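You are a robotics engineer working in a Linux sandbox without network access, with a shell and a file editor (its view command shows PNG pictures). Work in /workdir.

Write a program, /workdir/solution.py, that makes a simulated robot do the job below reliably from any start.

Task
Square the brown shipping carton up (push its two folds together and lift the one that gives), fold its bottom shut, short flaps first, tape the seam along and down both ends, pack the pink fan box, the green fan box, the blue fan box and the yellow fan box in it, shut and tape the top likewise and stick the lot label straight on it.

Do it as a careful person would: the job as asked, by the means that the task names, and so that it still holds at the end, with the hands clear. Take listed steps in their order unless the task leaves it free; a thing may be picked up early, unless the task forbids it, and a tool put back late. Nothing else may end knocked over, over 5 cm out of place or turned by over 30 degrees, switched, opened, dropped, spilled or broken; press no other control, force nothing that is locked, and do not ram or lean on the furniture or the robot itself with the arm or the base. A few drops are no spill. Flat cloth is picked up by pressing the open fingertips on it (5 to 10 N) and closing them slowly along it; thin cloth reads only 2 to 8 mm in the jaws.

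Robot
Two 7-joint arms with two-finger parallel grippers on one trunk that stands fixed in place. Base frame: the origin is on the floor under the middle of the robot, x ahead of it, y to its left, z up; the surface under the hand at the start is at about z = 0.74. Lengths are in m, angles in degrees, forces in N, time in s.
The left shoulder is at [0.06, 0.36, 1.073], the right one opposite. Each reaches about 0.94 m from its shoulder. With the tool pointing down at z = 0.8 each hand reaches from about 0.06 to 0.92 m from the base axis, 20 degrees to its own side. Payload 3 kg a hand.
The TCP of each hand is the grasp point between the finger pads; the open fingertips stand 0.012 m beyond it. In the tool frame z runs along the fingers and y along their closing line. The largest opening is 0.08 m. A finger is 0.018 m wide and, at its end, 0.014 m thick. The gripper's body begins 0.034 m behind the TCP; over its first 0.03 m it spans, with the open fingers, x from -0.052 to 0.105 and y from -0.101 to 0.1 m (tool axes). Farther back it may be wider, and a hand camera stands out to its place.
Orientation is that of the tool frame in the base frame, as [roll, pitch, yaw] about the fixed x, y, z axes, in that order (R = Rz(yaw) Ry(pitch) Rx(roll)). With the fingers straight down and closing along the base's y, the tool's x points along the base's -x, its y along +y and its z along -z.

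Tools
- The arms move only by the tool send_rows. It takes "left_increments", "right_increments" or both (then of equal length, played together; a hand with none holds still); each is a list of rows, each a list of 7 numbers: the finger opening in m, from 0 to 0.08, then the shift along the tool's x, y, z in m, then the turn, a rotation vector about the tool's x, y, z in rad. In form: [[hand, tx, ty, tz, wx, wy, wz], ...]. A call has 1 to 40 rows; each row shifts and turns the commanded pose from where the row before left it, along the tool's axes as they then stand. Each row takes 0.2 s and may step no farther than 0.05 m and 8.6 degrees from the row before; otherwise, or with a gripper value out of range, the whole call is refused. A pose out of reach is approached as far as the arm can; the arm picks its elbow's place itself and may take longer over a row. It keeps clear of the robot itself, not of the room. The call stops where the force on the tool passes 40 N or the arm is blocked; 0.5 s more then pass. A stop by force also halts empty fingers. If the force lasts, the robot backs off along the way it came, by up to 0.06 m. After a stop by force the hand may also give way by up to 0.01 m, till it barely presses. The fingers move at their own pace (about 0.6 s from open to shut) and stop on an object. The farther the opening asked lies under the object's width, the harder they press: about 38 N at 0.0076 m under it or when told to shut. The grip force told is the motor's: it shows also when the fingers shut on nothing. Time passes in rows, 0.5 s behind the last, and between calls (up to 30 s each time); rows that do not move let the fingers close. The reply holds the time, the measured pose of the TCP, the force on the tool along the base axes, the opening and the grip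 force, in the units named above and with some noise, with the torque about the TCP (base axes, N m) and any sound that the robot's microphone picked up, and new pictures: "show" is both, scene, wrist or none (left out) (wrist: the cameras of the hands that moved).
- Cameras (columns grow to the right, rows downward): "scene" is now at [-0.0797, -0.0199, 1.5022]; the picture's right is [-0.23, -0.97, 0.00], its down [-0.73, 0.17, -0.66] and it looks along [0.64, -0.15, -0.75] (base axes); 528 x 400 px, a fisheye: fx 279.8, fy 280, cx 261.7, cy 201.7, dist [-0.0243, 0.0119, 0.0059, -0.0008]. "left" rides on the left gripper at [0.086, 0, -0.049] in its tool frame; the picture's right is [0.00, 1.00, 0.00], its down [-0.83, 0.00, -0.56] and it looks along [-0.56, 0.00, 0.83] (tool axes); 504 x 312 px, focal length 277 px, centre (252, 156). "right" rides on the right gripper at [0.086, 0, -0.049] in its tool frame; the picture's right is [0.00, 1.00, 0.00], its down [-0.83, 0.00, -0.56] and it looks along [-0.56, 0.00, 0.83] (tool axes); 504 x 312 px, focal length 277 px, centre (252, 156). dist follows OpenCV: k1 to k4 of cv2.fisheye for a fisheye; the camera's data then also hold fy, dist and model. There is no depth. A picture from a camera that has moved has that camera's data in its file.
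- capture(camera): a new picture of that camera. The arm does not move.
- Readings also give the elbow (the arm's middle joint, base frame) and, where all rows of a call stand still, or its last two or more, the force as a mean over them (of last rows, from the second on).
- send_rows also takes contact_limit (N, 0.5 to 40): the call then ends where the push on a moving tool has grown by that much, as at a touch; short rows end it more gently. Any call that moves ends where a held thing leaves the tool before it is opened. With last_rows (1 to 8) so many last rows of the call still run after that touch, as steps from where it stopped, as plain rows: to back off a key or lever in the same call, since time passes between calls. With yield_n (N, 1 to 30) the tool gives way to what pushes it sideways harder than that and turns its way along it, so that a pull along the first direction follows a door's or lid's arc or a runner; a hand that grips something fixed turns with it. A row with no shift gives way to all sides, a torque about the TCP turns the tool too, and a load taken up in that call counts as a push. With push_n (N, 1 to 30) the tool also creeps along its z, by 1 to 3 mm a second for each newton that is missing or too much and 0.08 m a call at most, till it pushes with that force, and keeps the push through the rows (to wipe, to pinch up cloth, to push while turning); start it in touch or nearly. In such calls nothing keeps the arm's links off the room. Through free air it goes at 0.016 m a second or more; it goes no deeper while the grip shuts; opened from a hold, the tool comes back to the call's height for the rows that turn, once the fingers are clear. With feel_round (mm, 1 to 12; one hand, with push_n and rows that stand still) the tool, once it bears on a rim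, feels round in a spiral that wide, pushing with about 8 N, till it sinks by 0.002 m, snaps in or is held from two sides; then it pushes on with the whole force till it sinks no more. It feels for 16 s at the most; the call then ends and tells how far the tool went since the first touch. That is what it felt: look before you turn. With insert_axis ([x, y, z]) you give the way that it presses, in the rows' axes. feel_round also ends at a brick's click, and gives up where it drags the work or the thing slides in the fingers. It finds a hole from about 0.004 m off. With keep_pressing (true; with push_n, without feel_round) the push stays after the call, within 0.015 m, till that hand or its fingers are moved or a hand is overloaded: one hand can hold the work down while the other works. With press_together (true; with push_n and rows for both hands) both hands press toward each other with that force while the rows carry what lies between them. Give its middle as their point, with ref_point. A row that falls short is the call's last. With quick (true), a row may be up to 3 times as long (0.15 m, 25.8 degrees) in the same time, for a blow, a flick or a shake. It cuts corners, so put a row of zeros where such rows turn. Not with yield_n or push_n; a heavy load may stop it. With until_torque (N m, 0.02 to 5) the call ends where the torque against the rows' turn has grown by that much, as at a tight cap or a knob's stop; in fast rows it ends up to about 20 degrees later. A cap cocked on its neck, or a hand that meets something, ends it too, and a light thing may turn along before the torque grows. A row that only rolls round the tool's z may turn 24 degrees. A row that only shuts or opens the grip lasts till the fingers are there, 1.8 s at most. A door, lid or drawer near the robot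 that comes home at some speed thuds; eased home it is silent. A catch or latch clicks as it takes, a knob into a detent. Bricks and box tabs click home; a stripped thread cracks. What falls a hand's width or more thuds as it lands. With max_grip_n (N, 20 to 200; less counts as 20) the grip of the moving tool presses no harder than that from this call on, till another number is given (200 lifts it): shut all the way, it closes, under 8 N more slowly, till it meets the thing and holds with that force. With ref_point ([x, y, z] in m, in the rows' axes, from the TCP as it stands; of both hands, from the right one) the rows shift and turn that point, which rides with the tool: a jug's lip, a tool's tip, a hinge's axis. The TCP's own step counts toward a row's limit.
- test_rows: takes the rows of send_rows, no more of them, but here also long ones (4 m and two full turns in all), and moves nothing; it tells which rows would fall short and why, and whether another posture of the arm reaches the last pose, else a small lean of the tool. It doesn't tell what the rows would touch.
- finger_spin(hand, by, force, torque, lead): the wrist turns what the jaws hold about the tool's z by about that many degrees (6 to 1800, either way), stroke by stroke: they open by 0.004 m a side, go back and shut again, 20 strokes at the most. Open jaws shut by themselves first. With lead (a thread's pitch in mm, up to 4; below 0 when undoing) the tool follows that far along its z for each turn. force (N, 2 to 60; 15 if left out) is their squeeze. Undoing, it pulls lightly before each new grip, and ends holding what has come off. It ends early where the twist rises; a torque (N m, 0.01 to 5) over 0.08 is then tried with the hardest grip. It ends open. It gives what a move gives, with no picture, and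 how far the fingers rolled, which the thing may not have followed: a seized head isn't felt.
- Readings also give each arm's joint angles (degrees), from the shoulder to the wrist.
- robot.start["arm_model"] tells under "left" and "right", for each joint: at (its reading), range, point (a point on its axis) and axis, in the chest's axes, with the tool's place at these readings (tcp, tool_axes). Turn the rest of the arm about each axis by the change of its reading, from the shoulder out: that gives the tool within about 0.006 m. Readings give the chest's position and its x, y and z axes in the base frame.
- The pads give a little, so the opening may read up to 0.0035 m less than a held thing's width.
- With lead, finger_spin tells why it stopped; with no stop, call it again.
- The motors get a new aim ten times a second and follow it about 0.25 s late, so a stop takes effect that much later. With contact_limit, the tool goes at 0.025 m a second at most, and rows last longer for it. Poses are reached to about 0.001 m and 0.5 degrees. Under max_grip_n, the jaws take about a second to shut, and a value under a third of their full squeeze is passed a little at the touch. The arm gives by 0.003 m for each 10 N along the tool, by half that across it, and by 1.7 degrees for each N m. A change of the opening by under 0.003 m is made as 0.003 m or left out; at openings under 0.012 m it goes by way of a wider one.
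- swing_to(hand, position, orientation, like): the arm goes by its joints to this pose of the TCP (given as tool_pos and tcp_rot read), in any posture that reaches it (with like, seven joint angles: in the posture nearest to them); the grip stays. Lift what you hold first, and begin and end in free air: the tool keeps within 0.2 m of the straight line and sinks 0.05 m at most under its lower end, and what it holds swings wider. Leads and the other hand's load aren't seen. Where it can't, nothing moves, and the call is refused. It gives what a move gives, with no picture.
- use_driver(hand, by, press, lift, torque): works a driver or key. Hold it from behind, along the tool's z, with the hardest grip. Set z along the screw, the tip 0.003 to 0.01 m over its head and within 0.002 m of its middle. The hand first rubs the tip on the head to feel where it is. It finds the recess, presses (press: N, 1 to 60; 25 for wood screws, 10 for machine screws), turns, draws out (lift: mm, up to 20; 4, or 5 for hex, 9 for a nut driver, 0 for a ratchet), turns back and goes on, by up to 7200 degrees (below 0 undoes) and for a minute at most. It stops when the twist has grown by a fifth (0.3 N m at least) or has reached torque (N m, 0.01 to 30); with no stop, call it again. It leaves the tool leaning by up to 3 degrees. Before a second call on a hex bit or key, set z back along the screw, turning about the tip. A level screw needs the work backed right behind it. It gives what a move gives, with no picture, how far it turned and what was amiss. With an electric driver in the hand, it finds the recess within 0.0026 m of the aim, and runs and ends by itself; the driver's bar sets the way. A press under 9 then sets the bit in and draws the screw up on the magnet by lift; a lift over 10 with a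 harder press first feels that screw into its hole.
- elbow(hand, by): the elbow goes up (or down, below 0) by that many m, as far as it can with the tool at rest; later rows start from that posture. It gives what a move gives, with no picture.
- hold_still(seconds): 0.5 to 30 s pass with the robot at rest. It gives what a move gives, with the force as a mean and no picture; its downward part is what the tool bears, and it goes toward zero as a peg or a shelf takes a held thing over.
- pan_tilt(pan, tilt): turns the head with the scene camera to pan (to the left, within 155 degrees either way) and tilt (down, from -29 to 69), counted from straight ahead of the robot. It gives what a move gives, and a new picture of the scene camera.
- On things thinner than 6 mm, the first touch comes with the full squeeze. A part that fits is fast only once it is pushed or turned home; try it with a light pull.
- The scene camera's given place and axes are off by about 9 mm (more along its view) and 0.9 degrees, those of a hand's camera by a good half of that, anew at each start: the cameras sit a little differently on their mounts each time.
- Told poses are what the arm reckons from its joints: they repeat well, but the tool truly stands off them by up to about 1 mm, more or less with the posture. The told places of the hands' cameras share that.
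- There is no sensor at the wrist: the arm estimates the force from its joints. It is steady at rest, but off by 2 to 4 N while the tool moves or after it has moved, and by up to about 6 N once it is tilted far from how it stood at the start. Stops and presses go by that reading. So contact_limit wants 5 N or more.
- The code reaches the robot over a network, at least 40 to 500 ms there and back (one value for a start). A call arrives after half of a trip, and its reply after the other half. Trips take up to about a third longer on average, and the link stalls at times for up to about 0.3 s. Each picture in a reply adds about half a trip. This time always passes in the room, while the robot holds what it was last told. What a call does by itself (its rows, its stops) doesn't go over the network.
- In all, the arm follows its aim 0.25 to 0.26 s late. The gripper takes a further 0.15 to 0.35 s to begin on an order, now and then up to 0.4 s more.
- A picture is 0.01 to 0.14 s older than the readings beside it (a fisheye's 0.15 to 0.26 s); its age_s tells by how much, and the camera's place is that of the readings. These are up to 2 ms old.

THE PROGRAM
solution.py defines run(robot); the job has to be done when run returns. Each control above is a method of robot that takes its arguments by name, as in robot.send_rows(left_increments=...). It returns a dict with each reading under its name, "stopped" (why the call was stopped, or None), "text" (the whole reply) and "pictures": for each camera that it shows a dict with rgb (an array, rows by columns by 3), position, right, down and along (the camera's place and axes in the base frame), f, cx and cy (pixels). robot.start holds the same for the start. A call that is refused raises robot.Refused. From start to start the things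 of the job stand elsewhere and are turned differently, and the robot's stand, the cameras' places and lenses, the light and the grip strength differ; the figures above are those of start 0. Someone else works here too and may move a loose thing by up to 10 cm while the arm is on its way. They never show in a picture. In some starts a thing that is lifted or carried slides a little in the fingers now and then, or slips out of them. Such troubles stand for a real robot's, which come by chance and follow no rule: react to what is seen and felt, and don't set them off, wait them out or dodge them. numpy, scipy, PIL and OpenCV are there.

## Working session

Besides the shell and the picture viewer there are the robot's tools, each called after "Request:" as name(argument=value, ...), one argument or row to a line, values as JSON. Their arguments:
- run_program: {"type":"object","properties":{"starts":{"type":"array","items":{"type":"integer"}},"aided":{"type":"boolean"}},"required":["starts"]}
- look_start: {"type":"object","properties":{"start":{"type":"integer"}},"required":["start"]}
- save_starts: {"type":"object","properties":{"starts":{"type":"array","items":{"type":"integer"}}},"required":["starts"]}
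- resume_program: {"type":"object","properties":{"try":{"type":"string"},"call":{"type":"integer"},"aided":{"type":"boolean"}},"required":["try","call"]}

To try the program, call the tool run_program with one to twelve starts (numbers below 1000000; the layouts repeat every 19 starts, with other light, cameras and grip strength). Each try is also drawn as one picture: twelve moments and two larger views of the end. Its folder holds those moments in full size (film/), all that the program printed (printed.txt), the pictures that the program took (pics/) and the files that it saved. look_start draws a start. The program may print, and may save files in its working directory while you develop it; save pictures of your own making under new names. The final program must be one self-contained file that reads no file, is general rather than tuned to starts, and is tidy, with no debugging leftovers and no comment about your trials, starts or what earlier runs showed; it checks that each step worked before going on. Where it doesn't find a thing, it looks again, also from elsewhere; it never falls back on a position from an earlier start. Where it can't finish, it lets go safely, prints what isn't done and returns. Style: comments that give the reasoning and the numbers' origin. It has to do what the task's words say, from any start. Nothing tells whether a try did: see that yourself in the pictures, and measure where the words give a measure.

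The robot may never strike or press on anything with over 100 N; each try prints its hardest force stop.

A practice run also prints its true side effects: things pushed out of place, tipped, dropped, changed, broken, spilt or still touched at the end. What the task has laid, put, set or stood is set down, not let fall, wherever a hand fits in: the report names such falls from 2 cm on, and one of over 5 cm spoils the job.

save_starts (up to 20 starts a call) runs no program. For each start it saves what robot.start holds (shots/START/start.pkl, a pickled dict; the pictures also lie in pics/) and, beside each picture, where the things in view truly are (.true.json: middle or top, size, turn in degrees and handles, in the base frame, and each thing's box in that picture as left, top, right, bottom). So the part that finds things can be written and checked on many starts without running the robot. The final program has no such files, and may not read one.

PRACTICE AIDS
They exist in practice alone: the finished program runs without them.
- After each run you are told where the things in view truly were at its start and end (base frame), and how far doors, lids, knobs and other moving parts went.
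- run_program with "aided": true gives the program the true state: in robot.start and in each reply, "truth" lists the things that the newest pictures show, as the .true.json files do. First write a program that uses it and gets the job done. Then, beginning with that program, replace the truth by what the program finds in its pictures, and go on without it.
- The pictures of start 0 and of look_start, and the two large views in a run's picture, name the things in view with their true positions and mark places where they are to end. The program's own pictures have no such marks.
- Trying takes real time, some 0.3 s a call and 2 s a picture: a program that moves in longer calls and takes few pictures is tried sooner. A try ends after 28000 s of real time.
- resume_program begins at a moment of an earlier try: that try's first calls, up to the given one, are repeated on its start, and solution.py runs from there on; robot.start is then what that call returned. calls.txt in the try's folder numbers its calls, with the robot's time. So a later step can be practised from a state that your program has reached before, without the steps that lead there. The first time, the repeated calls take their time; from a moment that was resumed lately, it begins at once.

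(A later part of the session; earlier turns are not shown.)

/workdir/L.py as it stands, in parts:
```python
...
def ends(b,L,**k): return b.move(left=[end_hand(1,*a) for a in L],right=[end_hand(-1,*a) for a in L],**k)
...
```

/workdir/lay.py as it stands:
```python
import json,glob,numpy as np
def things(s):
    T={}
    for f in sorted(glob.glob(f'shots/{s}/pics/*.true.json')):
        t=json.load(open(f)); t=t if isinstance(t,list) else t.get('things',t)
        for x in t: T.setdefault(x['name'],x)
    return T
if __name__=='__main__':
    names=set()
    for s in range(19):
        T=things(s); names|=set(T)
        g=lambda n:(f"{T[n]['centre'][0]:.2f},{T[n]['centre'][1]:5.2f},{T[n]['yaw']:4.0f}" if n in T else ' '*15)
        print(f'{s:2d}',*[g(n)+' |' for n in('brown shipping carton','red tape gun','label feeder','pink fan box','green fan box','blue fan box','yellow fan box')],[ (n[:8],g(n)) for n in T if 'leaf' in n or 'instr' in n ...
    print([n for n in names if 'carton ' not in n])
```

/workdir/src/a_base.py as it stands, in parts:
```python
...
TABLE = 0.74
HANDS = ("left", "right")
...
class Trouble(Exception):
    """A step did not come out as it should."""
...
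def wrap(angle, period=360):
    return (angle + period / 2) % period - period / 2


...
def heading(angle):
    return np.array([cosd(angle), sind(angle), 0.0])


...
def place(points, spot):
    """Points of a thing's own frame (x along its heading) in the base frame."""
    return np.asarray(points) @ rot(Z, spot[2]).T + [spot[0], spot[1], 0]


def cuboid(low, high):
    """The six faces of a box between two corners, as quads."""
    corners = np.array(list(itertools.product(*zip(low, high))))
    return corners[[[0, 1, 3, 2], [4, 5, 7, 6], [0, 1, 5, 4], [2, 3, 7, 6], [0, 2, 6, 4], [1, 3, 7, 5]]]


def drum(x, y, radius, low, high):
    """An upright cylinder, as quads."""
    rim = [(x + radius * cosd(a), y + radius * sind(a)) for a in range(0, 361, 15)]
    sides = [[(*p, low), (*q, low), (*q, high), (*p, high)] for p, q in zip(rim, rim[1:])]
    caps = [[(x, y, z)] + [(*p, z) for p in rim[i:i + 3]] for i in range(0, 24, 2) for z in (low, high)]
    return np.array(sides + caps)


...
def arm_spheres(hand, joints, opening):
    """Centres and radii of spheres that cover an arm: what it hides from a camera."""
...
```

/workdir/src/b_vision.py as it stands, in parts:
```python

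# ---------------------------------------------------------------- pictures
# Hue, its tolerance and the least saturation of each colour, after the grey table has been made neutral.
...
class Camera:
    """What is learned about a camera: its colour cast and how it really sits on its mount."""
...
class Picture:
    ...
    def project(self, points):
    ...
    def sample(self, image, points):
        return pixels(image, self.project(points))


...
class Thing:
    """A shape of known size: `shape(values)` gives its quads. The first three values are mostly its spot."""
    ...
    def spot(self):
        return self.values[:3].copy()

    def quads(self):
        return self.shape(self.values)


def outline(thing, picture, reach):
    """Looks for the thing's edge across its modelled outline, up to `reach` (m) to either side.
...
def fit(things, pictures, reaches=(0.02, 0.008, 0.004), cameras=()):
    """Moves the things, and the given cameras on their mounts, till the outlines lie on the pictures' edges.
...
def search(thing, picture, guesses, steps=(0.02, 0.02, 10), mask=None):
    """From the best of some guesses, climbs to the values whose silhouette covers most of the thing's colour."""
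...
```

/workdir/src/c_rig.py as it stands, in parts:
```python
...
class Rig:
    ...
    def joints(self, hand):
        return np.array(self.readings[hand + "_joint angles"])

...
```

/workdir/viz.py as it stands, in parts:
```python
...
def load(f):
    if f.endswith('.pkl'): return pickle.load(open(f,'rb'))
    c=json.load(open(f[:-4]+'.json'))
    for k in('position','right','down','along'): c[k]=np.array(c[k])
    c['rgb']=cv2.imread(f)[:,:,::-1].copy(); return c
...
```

Request:
run_program(
  starts=[0,2,6,16],
  aided=true,
)

```text
start 0: the program ran to its end; ended at 38 s after 21 calls; force stops 0; side effects: none; picture: runs/061_start0/film.png
truly, at the start (base frame, m): pink fan box middle [0.613, -0.118, 0.759], turned -167.0 degrees; brown shipping carton inside top [0.474, -0.298, 0.828], turned -88.0 degrees; green fan box middle [0.51, -0.023, 0.759], turned 9.0 degrees; blue fan box middle [0.646, 0.09, 0.759], turned 178.0 degrees; yellow fan box middle [0.855, 0.087, 0.759], turned -49.0 degrees; lot label middle [0.762, -0.162, 0.815], turned -75.0 degrees; brown shipping carton back wall middle [0.526, -0.466, 0.752], turned to 178.0 degrees (shut 90.0, open 0.0); brown shipping carton back bottom flap middle [0.432, -0.47, 0.752], turned to 0.0 degrees (shut 90.0, open 0.0); brown shipping carton left wall middle [0.517, -0.261, 0.749], turned to 2.0 degrees (shut 90.0, open 0.0); brown shipping carton front bottom flap middle [0.425, -0.3, 0.742], turned to 0.0 degrees (shut 90.0, open 0.0); brown shipping carton left bottom flap middle [0.427, -0.265, 0.749], turned to 0.0 degrees (shut 90.0, open 0.0); brown shipping carton back top flap middle [0.62, -0.462, 0.752], turned to 0.0 degrees (shut 90.0, open 0.0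); brown shipping carton front top flap middle [0.612, -0.292, 0.742], turned to 0.0 degrees (shut 90.0, open 0.0); brown shipping carton left top flap middle [0.607, -0.257, 0.749], turned to 0.0 degrees (shut 90.0, open 0.0); label feeder middle [0.787, -0.156, 0.777], turned -75.0 degrees
truly, at the end (base frame, m): pink fan box middle [0.613, -0.118, 0.759], turned -167.0 degrees; brown shipping carton inside top [0.474, -0.298, 0.828], turned -88.0 degrees; green fan box middle [0.51, -0.023, 0.759], turned 9.0 degrees; blue fan box middle [0.646, 0.09, 0.759], turned 178.0 degrees; yellow fan box middle [0.855, 0.087, 0.759], turned -49.0 degrees; lot label middle [0.762, -0.162, 0.815], turned -75.0 degrees; brown shipping carton back bottom flap middle [0.432, -0.47, 0.752], turned to 0.0 degrees (shut 90.0, open 0.0)
truly, parts that move: brown shipping carton back wall turns from 90 (shut) to 0 (open) degrees: 178 at the start, 178 to 178 on the way, 178 at the end; brown shipping carton back bottom flap turns from 90 (shut) to 0 (open) degrees: 0 at the start, 0 to 0 on the way, 0 at the end; brown shipping carton left wall turns from 90 (shut) to 0 (open) degrees: 2 at the start, 2 to 2 on the way, 2 at the end; brown shipping carton front bottom flap turns from 90 (shut) to 0 (open) degrees: 0 at the start, 0 to 0 on the way, 0 at the end; brown shipping carton left bottom flap turns from 90 (shut) to 0 (open) degrees: 0 at the start, 0 to 0 on the way, 0 at the end; brown shipping carton back top flap turns from 90 (shut) to 0 (open) degrees: 0 at the start, 0 to 0 on the way, 0 at the end; brown shipping carton front top flap turns from 90 (shut) to 0 (open) degrees: 0 at the start, 0 to 0 on the way, 0 at the end; brown shipping carton left top flap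 turns from 90 (shut) to 0 (open) degrees: 0 at the start, 0 to 0 on the way, 0 at the end

start 2: the program ran to its end; ended at 38 s after 21 calls; force stops 0; side effects: none; picture: runs/061_start2/film.png
truly, at the start (base frame, m): pink fan box middle [0.568, -0.053, 0.759], turned 172.0 degrees; brown shipping carton inside top [0.656, -0.262, 0.828], turned -89.0 degrees; green fan box middle [0.562, 0.035, 0.759], turned -10.0 degrees; blue fan box middle [0.626, 0.207, 0.759], turned -40.0 degrees; yellow fan box middle [0.84, 0.187, 0.759], turned -49.0 degrees; lot label middle [0.775, 0.003, 0.815], turned -65.0 degrees; brown shipping carton left bottom flap middle [0.609, -0.227, 0.749], turned to 0.0 degrees (shut 90.0, open 0.0); brown shipping carton front bottom flap middle [0.606, -0.263, 0.742], turned to 0.0 degrees (shut 90.0, open 0.0); brown shipping carton left wall middle [0.699, -0.225, 0.749], turned to 2.0 degrees (shut 90.0, open 0.0); brown shipping carton back bottom flap middle [0.61, -0.432, 0.752], turned to 0.0 degrees (shut 90.0, open 0.0); brown shipping carton left top flap middle [0.789, -0.223, 0.749], turned to 0.0 degrees (shut 90.0, open 0.0); brown shipping carton back wall middle [0.704, -0.43, 0.752], turned to 178.0 degrees (shut 90.0, open 0.0); brown shipping carton front top flap middle [0.794, -0.258, 0.742], turned to 0.0 degrees (shut 90.0, open 0.0); brown shipping carton back top flap middle [0.798, -0.428, 0.752], turned to 0.0 degrees (shut 90.0, open 0.0); label feeder middle [0.799, 0.013, 0.777], turned -65.0 degrees; leaflet middle [0.987, -0.401, 0.873], turned -90.0 degrees
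truly, at the end (base frame, m): brown shipping carton middle [0.7, -0.261, 0.742], turned -89.0 degrees; pink fan box middle [0.568, -0.053, 0.759], turned 172.0 degrees; brown shipping carton inside top [0.656, -0.262, 0.828], turned -89.0 degrees; green fan box middle [0.562, 0.035, 0.759], turned -10.0 degrees; blue fan box middle [0.626, 0.207, 0.759], turned -40.0 degrees; yellow fan box middle [0.84, 0.187, 0.759], turned -49.0 degrees; lot label middle [0.775, 0.003, 0.815], turned -65.0 degrees
truly, parts that move: brown shipping carton left bottom flap turns from 90 (shut) to 0 (open) degrees: 0 at the start, 0 to 0 on the way, 0 at the end; brown shipping carton front bottom flap turns from 90 (shut) to 0 (open) degrees: 0 at the start, 0 to 0 on the way, 0 at the end; brown shipping carton left wall turns from 90 (shut) to 0 (open) degrees: 2 at the start, 2 to 2 on the way, 2 at the end; brown shipping carton back bottom flap turns from 90 (shut) to 0 (open) degrees: 0 at the start, 0 to 0 on the way, 0 at the end; brown shipping carton left top flap turns from 90 (shut) to 0 (open) degrees: 0 at the start, 0 to 0 on the way, 0 at the end; brown shipping carton back wall turns from 90 (shut) to 0 (open) degrees: 178 at the start, 178 to 178 on the way, 178 at the end; brown shipping carton front top flap turns from 90 (shut) to 0 (open) degrees: 0 at the start, 0 to 0 on the way, 0 at the end; brown shipping carton back top flap turns from 90 (shut) to 0 (open) degrees: 0 at the start, 0 to 0 on the way, 0 at the end

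start 6: the program ran to its end; ended at 36 s after 21 calls; force stops 0; side effects: none; picture: runs/061_start6/film.png
truly, at the start (base frame, m): brown shipping carton middle [0.674, -0.175, 0.742], turned -61.0 degrees; pink fan box middle [0.647, 0.042, 0.759], turned 21.0 degrees; brown shipping carton inside top [0.636, -0.197, 0.828], turned -61.0 degrees; green fan box middle [0.615, 0.167, 0.759], turned 146.0 degrees; blue fan box middle [0.621, 0.345, 0.759], turned 123.0 degrees; yellow fan box middle [0.858, 0.215, 0.759], turned -4.0 degrees; lot label middle [0.799, 0.079, 0.815], turned -115.0 degrees; brown shipping carton left bottom flap middle [0.579, -0.188, 0.749], turned to 0.0 degrees (shut 90.0, open 0.0); brown shipping carton front bottom flap middle [0.593, -0.221, 0.742], turned to 0.0 degrees (shut 90.0, open 0.0); brown shipping carton left wall middle [0.657, -0.144, 0.749], turned to 2.0 degrees (shut 90.0, open 0.0); brown shipping carton back bottom flap middle [0.676, -0.369, 0.752], turned to 0.0 degrees (shut 90.0, open 0.0); brown shipping carton left top flap middle [0.736, -0.1, 0.749], turned to 0.0 degrees (shut 90.0, open 0.0); brown shipping carton front top flap middle [0.756, -0.129, 0.742], turned to 0.0 degrees (shut 90.0, open 0.0); brown shipping carton back wall middle [0.758, -0.323, 0.752], turned to 178.0 degrees (shut 90.0, open 0.0); brown shipping carton back top flap middle [0.839, -0.277, 0.752], turned to 0.0 degrees (shut 90.0, open 0.0); label feeder middle [0.823, 0.068, 0.777], turned -115.0 degrees
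truly, at the end (base frame, m): brown shipping carton middle [0.674, -0.175, 0.742], turned -61.0 degrees; pink fan box middle [0.647, 0.042, 0.759], turned 21.0 degrees; brown shipping carton inside top [0.636, -0.197, 0.828], turned -61.0 degrees; green fan box middle [0.615, 0.167, 0.759], turned 146.0 degrees; blue fan box middle [0.621, 0.345, 0.759], turned 123.0 degrees; yellow fan box middle [0.858, 0.215, 0.759], turned -4.0 degrees; lot label middle [0.799, 0.079, 0.815], turned -115.0 degrees
truly, parts that move: brown shipping carton left bottom flap turns from 90 (shut) to 0 (open) degrees: 0 at the start, 0 to 0 on the way, 0 at the end; brown shipping carton front bottom flap turns from 90 (shut) to 0 (open) degrees: 0 at the start, 0 to 0 on the way, 0 at the end; brown shipping carton left wall turns from 90 (shut) to 0 (open) degrees: 2 at the start, 2 to 2 on the way, 2 at the end; brown shipping carton back bottom flap turns from 90 (shut) to 0 (open) degrees: 0 at the start, 0 to 0 on the way, 0 at the end; brown shipping carton left top flap turns from 90 (shut) to 0 (open) degrees: 0 at the start, 0 to 0 on the way, 0 at the end; brown shipping carton front top flap turns from 90 (shut) to 0 (open) degrees: 0 at the start, 0 to 0 on the way, 0 at the end; brown shipping carton back wall turns from 90 (shut) to 0 (open) degrees: 178 at the start, 178 to 178 on the way, 178 at the end; brown shipping carton back top flap turns from 90 (shut) to 0 (open) degrees: 0 at the start, 0 to 0 on the way, 0 at the end

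start 16: the program ran to its end; ended at 37 s after 21 calls; force stops 0; side effects: none; picture: runs/061_start16/film.png
truly, at the start (base frame, m): pink fan box middle [0.431, 0.01, 0.759], turned -11.0 degrees; brown shipping carton inside top [0.451, -0.217, 0.828], turned -4.0 degrees; green fan box middle [0.467, 0.1, 0.759], turned 6.0 degrees; blue fan box middle [0.566, 0.188, 0.759], turned -166.0 degrees; yellow fan box middle [0.808, 0.132, 0.759], turned -78.0 degrees; lot label middle [0.616, 0.031, 0.815], turned -78.0 degrees; brown shipping carton back bottom flap middle [0.617, -0.278, 0.752], turned to 0.0 degrees (shut 90.0, open 0.0); brown shipping carton front bottom flap middle [0.448, -0.266, 0.742], turned to 0.0 degrees (shut 90.0, open 0.0); brown shipping carton left bottom flap middle [0.413, -0.26, 0.749], turned to 0.0 degrees (shut 90.0, open 0.0); brown shipping carton back wall middle [0.624, -0.185, 0.752], turned to 178.0 degrees (shut 90.0, open 0.0); brown shipping carton left wall middle [0.419, -0.17, 0.749], turned to 2.0 degrees (shut 90.0, open 0.0); brown shipping carton back top flap middle [0.63, -0.091, 0.752], turned to 0.0 degrees (shut 90.0, open 0.0); label feeder middle [0.642, 0.037, 0.777], turned -78.0 degrees; brown shipping carton front top flap middle [0.461, -0.079, 0.742], turned to 0.0 degrees (shut 90.0, open 0.0); brown shipping carton left top flap middle [0.426, -0.081, 0.749], turned to 0.0 degrees (shut 90.0, open 0.0); red tape gun middle [0.5, -0.541, 0.769], turned 9.0 degrees
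truly, at the end (base frame, m): pink fan box middle [0.431, 0.01, 0.759], turned -11.0 degrees; brown shipping carton inside top [0.451, -0.217, 0.828], turned -4.0 degrees; green fan box middle [0.467, 0.1, 0.759], turned 6.0 degrees; blue fan box middle [0.566, 0.188, 0.759], turned -166.0 degrees; yellow fan box middle [0.808, 0.132, 0.759], turned -78.0 degrees; lot label middle [0.616, 0.031, 0.815], turned -78.0 degrees; red tape gun middle [0.5, -0.541, 0.769], turned 9.0 degrees
truly, parts that move: brown shipping carton back bottom flap turns from 90 (shut) to 0 (open) degrees: 0 at the start, 0 to 0 on the way, 0 at the end; brown shipping carton front bottom flap turns from 90 (shut) to 0 (open) degrees: 0 at the start, 0 to 0 on the way, 0 at the end; brown shipping carton left bottom flap turns from 90 (shut) to 0 (open) degrees: 0 at the start, 0 to 0 on the way, 0 at the end; brown shipping carton back wall turns from 90 (shut) to 0 (open) degrees: 178 at the start, 178 to 178 on the way, 178 at the end; brown shipping carton left wall turns from 90 (shut) to 0 (open) degrees: 2 at the start, 2 to 2 on the way, 2 at the end; brown shipping carton back top flap turns from 90 (shut) to 0 (open) degrees: 0 at the start, 0 to 0 on the way, 0 at the end; brown shipping carton front top flap turns from 90 (shut) to 0 (open) degrees: 0 at the start, 0 to 0 on the way, 0 at the end; brown shipping carton left top flap turns from 90 (shut) to 0 (open) degrees: 0 at the start, 0 to 0 on the way, 0 at the end
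```

```bash
cd /workdir/src && cat > d_things.py <<'EOF'


# ---------------------------------------------------------------- the things' shapes (measured sizes)

HALF_LENGTH, HALF_WIDTH = 0.1238, 0.0885  # of the made-up carton, outside
HALF_WALL, FLAP, BOARD = 0.0505, 0.0865, 0.0035
FLAT_HALF_LENGTH, FLAT_HALF_WIDTH = 0.205, 0.137
CREASE = 0.035  # the upper layer's middle crease lies this far from the flat carton's middle, towards e
BOX_HALF = np.array([0.065, 0.0225, 0.019])
BOX_COLOURS = ("pink", "green", "blue", "yellow")
LABEL_HALF, LABEL_Z = np.array([0.057, 0.038]), 0.815

FLAT_CARTON = np.concatenate([
    cuboid((-CREASE, -FLAT_HALF_WIDTH, TABLE), (FLAT_HALF_LENGTH, FLAT_HALF_WIDTH, TABLE + BOARD)),
    cuboid((-FLAT_HALF_LENGTH, -0.133, TABLE + 0.004), (FLAT_HALF_LENGTH, 0.133, TABLE + 0.009)),
    cuboid((-FLAT_HALF_LENGTH, -FLAT_HALF_WIDTH, TABLE + 0.01), (CREASE, FLAT_HALF_WIDTH, TABLE + 0.0135))])
FAN_BOX = cuboid(-BOX_HALF, BOX_HALF) + Z * (TABLE + BOX_HALF[2])
# The label's heading runs from its loose end to the back of the feeder.
LABEL = cuboid((*-LABEL_HALF, LABEL_Z), (*LABEL_HALF, LABEL_Z))[4:5]
FEEDER = cuboid((-0.028, -0.06, TABLE), (0.085, 0.06, LABEL_Z))
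# The leaflet's board leans back from its foot.
LEAFLET = np.array([[(0, -0.21, TABLE), (0, 0.21, TABLE), (0.13, 0.21, 1.005), (0.13, -0.21, 1.005)]])
# The gun lies on its side, heading from handle to nose; its frame's origin is its middle, GUN_Z high.
GUN = np.concatenate([cuboid((-0.153, -0.028, -0.017), (-0.033, -0.006, 0.017)), drum(0.032, 0.008, 0.055, -0.024, 0.024)])
GUN_Z = 0.769


def lying(colour, quads):
    return Thing(colour, lambda spot: place(quads, spot))


# ---------------------------------------------------------------- finding them on the table

def grid(spot, along, across, height):
    """Points at all pairs of distances along a spot's heading and to its left."""
    u, v = np.meshgrid(along, across, indexing="ij")
    return place(np.stack([u, v, np.full(u.shape, height)], -1), spot)


def find_table(picture):
    """The table's near left corner and its heading away from the robot, by where the grey top ends."""
    top, offsets = picture.mask("table") * picture.clear, np.arange(0.15, 0.7, 0.002)

    def edge(angle, across):
        points = grid((0, 0, angle), offsets, across, TABLE)
        seen = picture.sample(picture.clear, points)
        share = picture.sample(top, points).sum(1) / (seen.sum(1) + 1)
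        return np.convolve(share, [1] * 10 + [-1] * 10, "valid")

    front = {angle: edge(angle, np.arange(-0.6, 0.2, 0.01)) for angle in np.arange(-15, 15.1, 0.5)}
    angle = max(front, key=lambda a: front[a].max())
    near = offsets[front[angle].argmax() + 10]
    left = edge(angle + 90, -near - np.arange(0.03, 0.4, 0.01))
    if front[angle].max() < 3:
        raise Trouble("the table's edge was not found")
    return np.array([*place([near, offsets[left.argmin() + 10], 0], (0, 0, angle))[:2], angle])


def find(thing, picture, table, area, height, headings, mask=None, depth=0.62):
    """Searches the table for a thing, starting at each patch of its colour that has about its `area` (m^2)."""
    mask = picture.mask(thing.colour) if mask is None else mask
    cell = 0.004
    points = grid(table, np.arange(-0.08, depth, cell), np.arange(-1.3, 0.005, cell), height)
    on_table = np.zeros_like(picture.clear)
    border = np.concatenate([points[0], points[:, -1], points[-1, ::-1], points[::-1, 0]])
    cv2.fillPoly(on_table, [np.int32(picture.project(border))], 1)
    patches = np.uint8(picture.sample(mask * picture.clear, points) > 0.5)
    patches = cv2.morphologyEx(patches, cv2.MORPH_CLOSE, np.ones((3, 3), np.uint8))
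    count, labels, stats, _ = cv2.connectedComponentsWithStats(patches)
    middles = [points[labels == i].mean(0)[:2] for i in range(1, count) if stats[i, cv2.CC_STAT_AREA] * cell ** 2 > 0.2 * area]
    if not middles:
        raise Trouble(f"nothing {thing.colour} was found on the table")
    search(thing, picture, [(*middle, angle) for middle in middles for angle in headings], mask=mask & (on_table > 0))
    return thing


def find_box(colour, picture, table):
    return find(lying(colour, FAN_BOX), picture, table, 0.008, 0.77, range(0, 180, 20))


def find_gun(picture, table):
    gun = lying("gun", GUN + Z * GUN_Z)
    red = picture.mask("gun") & (np.angle(picture.chroma, deg=True) < 14)
    find(gun, picture, table, 0.004, GUN_Z, range(0, 360, 20), mask=red)
    search(gun, picture, [(*(gun.spot[:2] + heading(a)[:2] * d), a) for a in range(0, 360, 20) for d in (-0.03, 0.03, 0.09)])
    return gun


def find_label(picture, table):
    """The white label is told from other white things by the dark feeder that it lies on."""
    feeder = lying("dark", np.concatenate([FEEDER, LABEL]))
    dark = picture.mask("dark")
    find(feeder, picture, np.array([*place([0.1, -0.04, 0], table)[:2], table[2]]), 0.012, 0.79, range(-90, 90, 15), mask=dark, depth=0.45)
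    search(feeder, picture, [feeder.spot], mask=dark | picture.mask("white"))
    label = lying("white", LABEL)
    search(label, picture, [feeder.spot + [0, 0, turn] for turn in range(-90, 90, 15)], steps=(0.01, 0.01, 8))
    label.values[2] = wrap(label.values[2], 180)
    return label


def find_leaflet(picture, table):
    leaflet = lying("white", LEAFLET)
    guesses = grid(table, np.arange(0.3, 0.6, 0.05), np.arange(-1.1, -0.1, 0.06), 0).reshape(-1, 3) + [0, 0, table[2]]
    search(leaflet, picture, guesses, steps=(0.02, 0.02, 4), mask=picture.mask("white") | picture.mask("card"))
    return leaflet


def find_flat_carton(picture, table):
    return find(lying("card", FLAT_CARTON), picture, table, 0.11, 0.75, range(0, 180, 15), depth=0.45)


def crease_side(spot, pictures):
    """+1 if the dark crease on top of the flat carton lies on the side of its heading, else -1."""
    contrast = {1: 0.0, -1: 0.0}
    for picture, side in itertools.product(pictures, contrast):
        points = grid(spot, side * CREASE + np.arange(-0.014, 0.0141, 0.001), np.arange(-0.12, 0.12, 0.005), 0.753)
        seen = picture.sample(picture.clear * picture.mask("card"), points[[0, -1]]).min(0) > 0.9
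        if seen.sum() > 10:
            profile = picture.sample(picture.bright, points)[:, seen].mean(1)
            contrast[side] += 1 - profile.min() / np.median(profile)
    return max(contrast, key=contrast.get)
EOF
cd /workdir; cat > mk.sh <<'EOF'
#!/bin/bash
cd /workdir; cat src/[a-z]_*.py > S.py
EOF
chmod +x mk.sh; ./mk.sh
cat > off.py <<'EOF'
from S import *
import pickle,glob,json
np.set_printoptions(precision=4, suppress=True, linewidth=200)
def start_pics(s):
    st=pickle.load(open(f'/workdir/shots/{s}/start.pkl','rb'))
    sp=[q for h in HANDS for q in arm_spheres(h,st[h+'_joint angles'],0.08)]
    return {n:Picture(Camera(n),d,sp) for n,d in st['pictures'].items()}
def run_pics(d,cams=None,sel='*'):
    cams=cams or {n:Camera(n) for n in('scene','left','right')}; out=[]
    for f in sorted(glob.glob(f'{d}/p{sel}_*.pkl')):
        k=pickle.load(open(f,'rb')); sp=[q for h in HANDS for q in arm_spheres(h,k['joints'][h],k['opening'][h])]
        p=Picture(cams[k['name']],k['data'],sp); p.k=k; p.tag=f.split('/')[-1][:-4]; t=k['truth'] or []
        p.truth={x['name']:x for x in (t['things'] if isinstance(t,dict) else t)}; out.append(p)
    return out,cams
def draw(p,things,sc=2,extra=(),crop=None,edges=True):
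    im=cv2.resize(p.data['rgb'][:,:,::-1],None,fx=sc,fy=sc,interpolation=cv2.INTER_CUBIC)
    cl=cv2.resize(p.clear,None,fx=sc,fy=sc,interpolation=cv2.INTER_NEAREST); im[cl==0]=im[cl==0]*0.6
    T=lambda uv:np.int32(((uv+0.5)*sc-0.5)*8)
    for t in things:
        for q in t.quads():
            r=(q[:,None]+(np.roll(q,-1,0)-q)[:,None]*np.arange(4)[:,None]/4).reshape(-1,3); cv2.polylines(im,[T(p.project(r))],True,(255,255,0),1,cv2.LINE_AA,3)
        if edges and t.colour!='dark':
            n,E=outline(t,p,0.006)
            if E:
                for uv in E[4]: cv2.circle(im,tuple(int(v) for v in T(uv)),8,(0,0,255),-1,cv2.LINE_AA,3)
    for P in extra: cv2.polylines(im,[T(p.project(P))],False,(0,255,0),1,cv2.LINE_AA,3)
    if crop: im=im[int(crop[1]*sc):int(crop[3]*sc),int(crop[0]*sc):int(crop[2]*sc)]
    cv2.putText(im,getattr(p,'tag',''),(3,14),0,0.5,(0,255,255),1)
    return im
def mont(ims,cols,out='/workdir/v/a.png'):
    H=max(i.shape[0] for i in ims);W=max(i.shape[1] for i in ims); rows=-(-len(ims)//cols); M=np.zeros((rows*H,cols*W,3),np.uint8)
    for k,i in enumerate(ims): M[k//cols*H:k//cols*H+i.shape[0],k%cols*W:k%cols*W+i.shape[1]]=i
    cv2.imwrite(out,M)
EOF
cat > k16.py <<'EOF'
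from off import *
import time,viz
from lay import things
ims=[];LAY={}
for s in range(19):
    t0=time.time(); P=start_pics(s); p=P['scene']; p.tag=str(s); tb=find_table(p)
    th=[find_flat_carton(p,tb),find_gun(p,tb),find_label(p,tb),find_leaflet(p,tb)]+[find_box(c,p,tb) for c in BOX_COLOURS]
    fit(th,[p]); print(s,tb.round(2),[round(t.match,2) for t in th],crease_side(th[0].spot,[p]),round(th[0].spot[2]),round(time.time()-t0,1))
    LAY[s]=(tb,[t.spot for t in th])
    im=draw(p,th,2,[grid(tb,[0],np.linspace(0,-1.2,20),TABLE)[0],grid(tb,np.linspace(0,.6,20),[0],TABLE)[:,0]],edges=False)
    c=p.project(np.array([0.68,-0.18,0.78]))*2; x,y=int(max(0,c[0]-250)),int(max(0,c[1]-120)); im=im[y:y+240,x:x+480].copy(); cv2.putText(im,str(s),(3,20),0,0.7,(0,255,255),2); ims.append(im)
mont(ims,4); pickle.dump(LAY,open('lay0.pkl','wb'))
EOF
python3 k16.py
```

```text
0 [ 0.18  0.29 -2.5 ] [0.99, 1.0, 0.0, 0.0, 0.82, 1.0, 1.0, 0.48] 1 92 0.6
1 [ 0.33  0.39 -0.5 ] [0.99, 0.98, 0.65, 0.0, 0.82, 0.97, 1.0, 0.91] 1 91 0.6
2 [0.5  0.34 0.  ] [0.93, 0.99, 0.8, 0.0, 0.72, 0.97, 0.88, 0.86] 1 91 0.6
3 [0.32 0.44 0.  ] [0.99, 0.95, 1.0, 0.03, 0.95, 0.78, 0.78, 0.89] 1 87 0.6
4 [ 0.36  0.49 -0.5 ] [0.86, 0.98, 0.96, 0.49, 1.0, 0.86, 0.86, 0.92] 1 89 0.6
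5 [ 0.49  0.42 -1.5 ] [0.99, 0.98, 0.94, 0.0, 0.98, 0.99, 0.86, 0.84] 1 71 0.6
6 [0.46 0.42 0.5 ] [0.96, 0.74, 0.51, 0.0, 0.93, 0.84, 0.86, 1.0] 1 120 0.6
7 [0.37 0.29 0.  ] [0.94, 0.97, 1.0, 0.87, 1.0, 0.9, 0.97, 0.88] 1 96 0.6
8 [0.41 0.28 0.5 ] [0.97, 0.99, 1.0, 0.71, 0.96, 0.98, 0.97, 1.0] 1 105 0.6
9 [ 0.4   0.44 -1.  ] [0.63, 0.73, 0.0, 0.63, 1.0, 0.92, 0.88, 0.84] 1 90 0.7
10 [ 0.41  0.3  -0.5 ] [0.84, 0.95, 0.0, 0.42, 1.0, 0.86, 0.83, 0.85] 1 79 0.7
11 [0.38 0.43 0.5 ] [0.93, 0.87, 1.0, 0.85, 1.0, 0.92, 1.0, 0.84] 1 108 0.6
12 [0.37 0.31 0.  ] [0.93, 0.84, 0.0, 0.0, 0.83, 0.97, 0.98, 1.0] 1 107 0.6
13 [0.37 0.44 0.  ] [0.99, 0.96, 0.98, 0.0, 1.0, 0.92, 0.91, 1.0] 1 95 0.6
14 [0.42 0.44 1.  ] [0.93, 1.0, 0.0, 0.0, 0.75, 0.81, 0.84, 0.79] 1 91 0.6Traceback (most recent call last):
  File "/workdir/k16.py", line 7, in <module>
    th=[find_flat_carton(p,tb),find_gun(p,tb),find_label(p,tb),find_leaflet(p,tb)]+[find_box(c,p,tb) for c in BOX_COLOURS]
                                                                                    ~~~~~~~~^^^^^^^^
  File "/workdir/S.py", line 564, in find_box
    return find(lying(colour, FAN_BOX), picture, table, 0.008, 0.77, range(0, 180, 20))
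  File "/workdir/S.py", line 558, in find
    raise Trouble(f"nothing {thing.colour} was found on the table")
S.Trouble: nothing yellow was found on the table
```

```bash
cd /workdir && python3 - <<'EOF'
s=open('k16.py').read()
s=s.replace("+[find_box(c,p,tb) for c in BOX_COLOURS]","\n    for c in BOX_COLOURS:\n        try: th.append(find_box(c,p,tb))\n        except Trouble: pass")
s=s.replace("print(s,","0 and print(s,")
open('k16.py','w').write(s)
EOF
python3 k16.py
```

```text
(no output)
```

View /workdir/v/a.png

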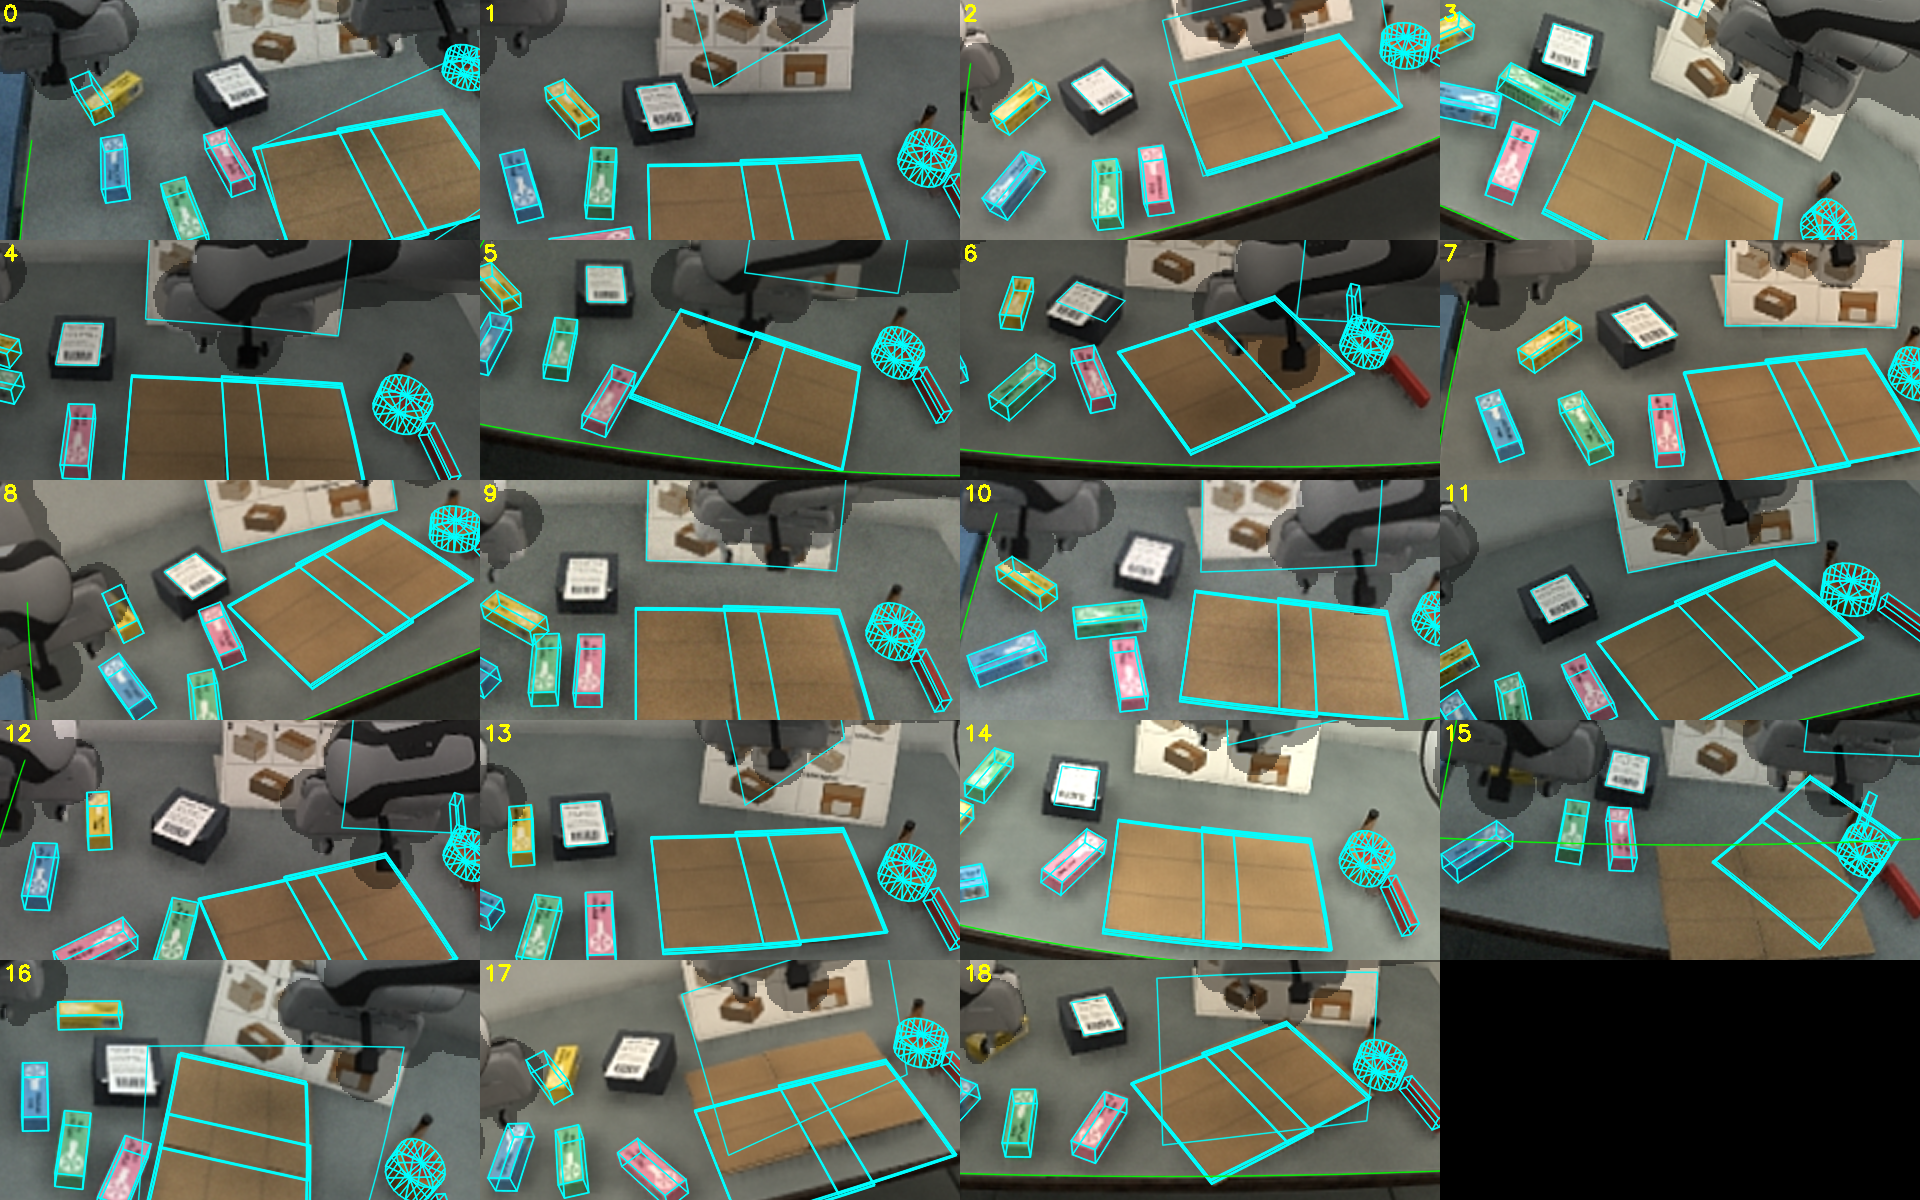

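```bash
cd /workdir && cat > k17.py <<'EOF'
from off import *
from lay import things
for s in range(19):
    p=start_pics(s)['scene']; T=things(s)
    g=grid((0,0,0),np.arange(0.5,0.75,0.01),np.arange(-0.6,0.25,0.01),TABLE); B=p.sample(p.bright,g); ok=(p.sample(abs(p.chroma),g)<0.15*B)&(p.sample(p.clear,g)>0.99)
    lv=np.median(B[ok]); out=[s,round(p.grey_level),round(lv),(np.percentile(B[ok],[15,85])/lv).round(2)]
    if 'lot label' in T:
        t=T['lot label']; q=grid((*t['centre'][:2],t['yaw']+90),np.linspace(-.04,.04,9),np.linspace(-.025,.025,7),.815); out+=['label',(np.percentile(p.sample(p.bright,q),[20,50,90])/lv).round(2)]
    if 'leaflet' in T:
        t=T['leaflet']; q=grid((*t['centre'][:2],t['yaw']+90),[-0.07],np.linspace(-.19,.19,27),.78); out+=['leaf',(np.percentile(p.sample(p.bright,q),[50,90])/lv).round(2)]
    if 'red tape gun' in T:
        t=T['red tape gun']; q=grid((*t['centre'][:2],t['yaw']),np.linspace(-.14,-.05,5),np.linspace(-.04,.0,9),.775); c=p.sample(p.chroma.real,q)+1j*p.sample(p.chroma.imag,q); out+=['gun',(abs(c)/p.sample(p.bright,q)).max(1).round(2),np.angle(c.sum(),deg=True).round()]
    print(*out)
P,c=run_pics('runs/061_start6'); mont([draw(p,[],1.2) for p in P],3)
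EOF
python3 k17.py
```

```text
0 108 95 [0.89 1.11] label [1.98 2.12 2.22]
1 129 83 [0.85 1.11] label [1.86 2.04 2.17] leaf [1.13 1.79]
2 159 117 [0.86 1.11] label [1.15 1.85 2.01] leaf [1.53 1.82]
3 108 113 [0.85 1.13] label [1.8  2.06 2.12] leaf [1.03 1.91]
4 97 73 [0.83 1.1 ] label [2.02 2.11 2.25]
5 123 81 [0.86 1.11] label [1.54 2.11 2.25]
6 112 80 [0.88 1.12] label [1.95 2.13 2.24]
7 116 97 [0.87 1.1 ] label [2.01 2.13 2.25]
8 102 104 [0.84 1.05] label [1.79 2.08 2.2 ] gun [1.26 1.26 1.27 1.25 1.32] 3.0
9 109 95 [0.84 1.14] label [0.93 2.01 2.3 ]
10 141 115 [0.88 1.1 ] label [1.81 2.01 2.09]
11 91 71 [0.83 1.15] label [2.02 2.3  2.49] gun [1.24 1.49 1.52 1.58 1.55] 3.0
12 136 97 [0.85 1.08] label [1.91 2.05 2.17]
13 136 88 [0.78 1.14] label [2.13 2.22 2.36] leaf [1.2  2.07]
14 184 139 [0.8  1.05] label [1.47 1.8  1.83] leaf [1.41 1.75]
15 133 92 [0.84 1.07] label [1.87 2.08 2.16]
16 121 102 [0.79 1.11] label [1.51 2.1  2.23] gun [1.26 1.31 1.38 1.4  1.36] 3.0
17 114 104 [0.84 1.11] label [1.85 2.16 2.25]
18 124 96 [0.87 1.1 ] label [0.91 2.03 2.28] gun [1.26 1.26 1.2  1.19 1.33] 5.0
```

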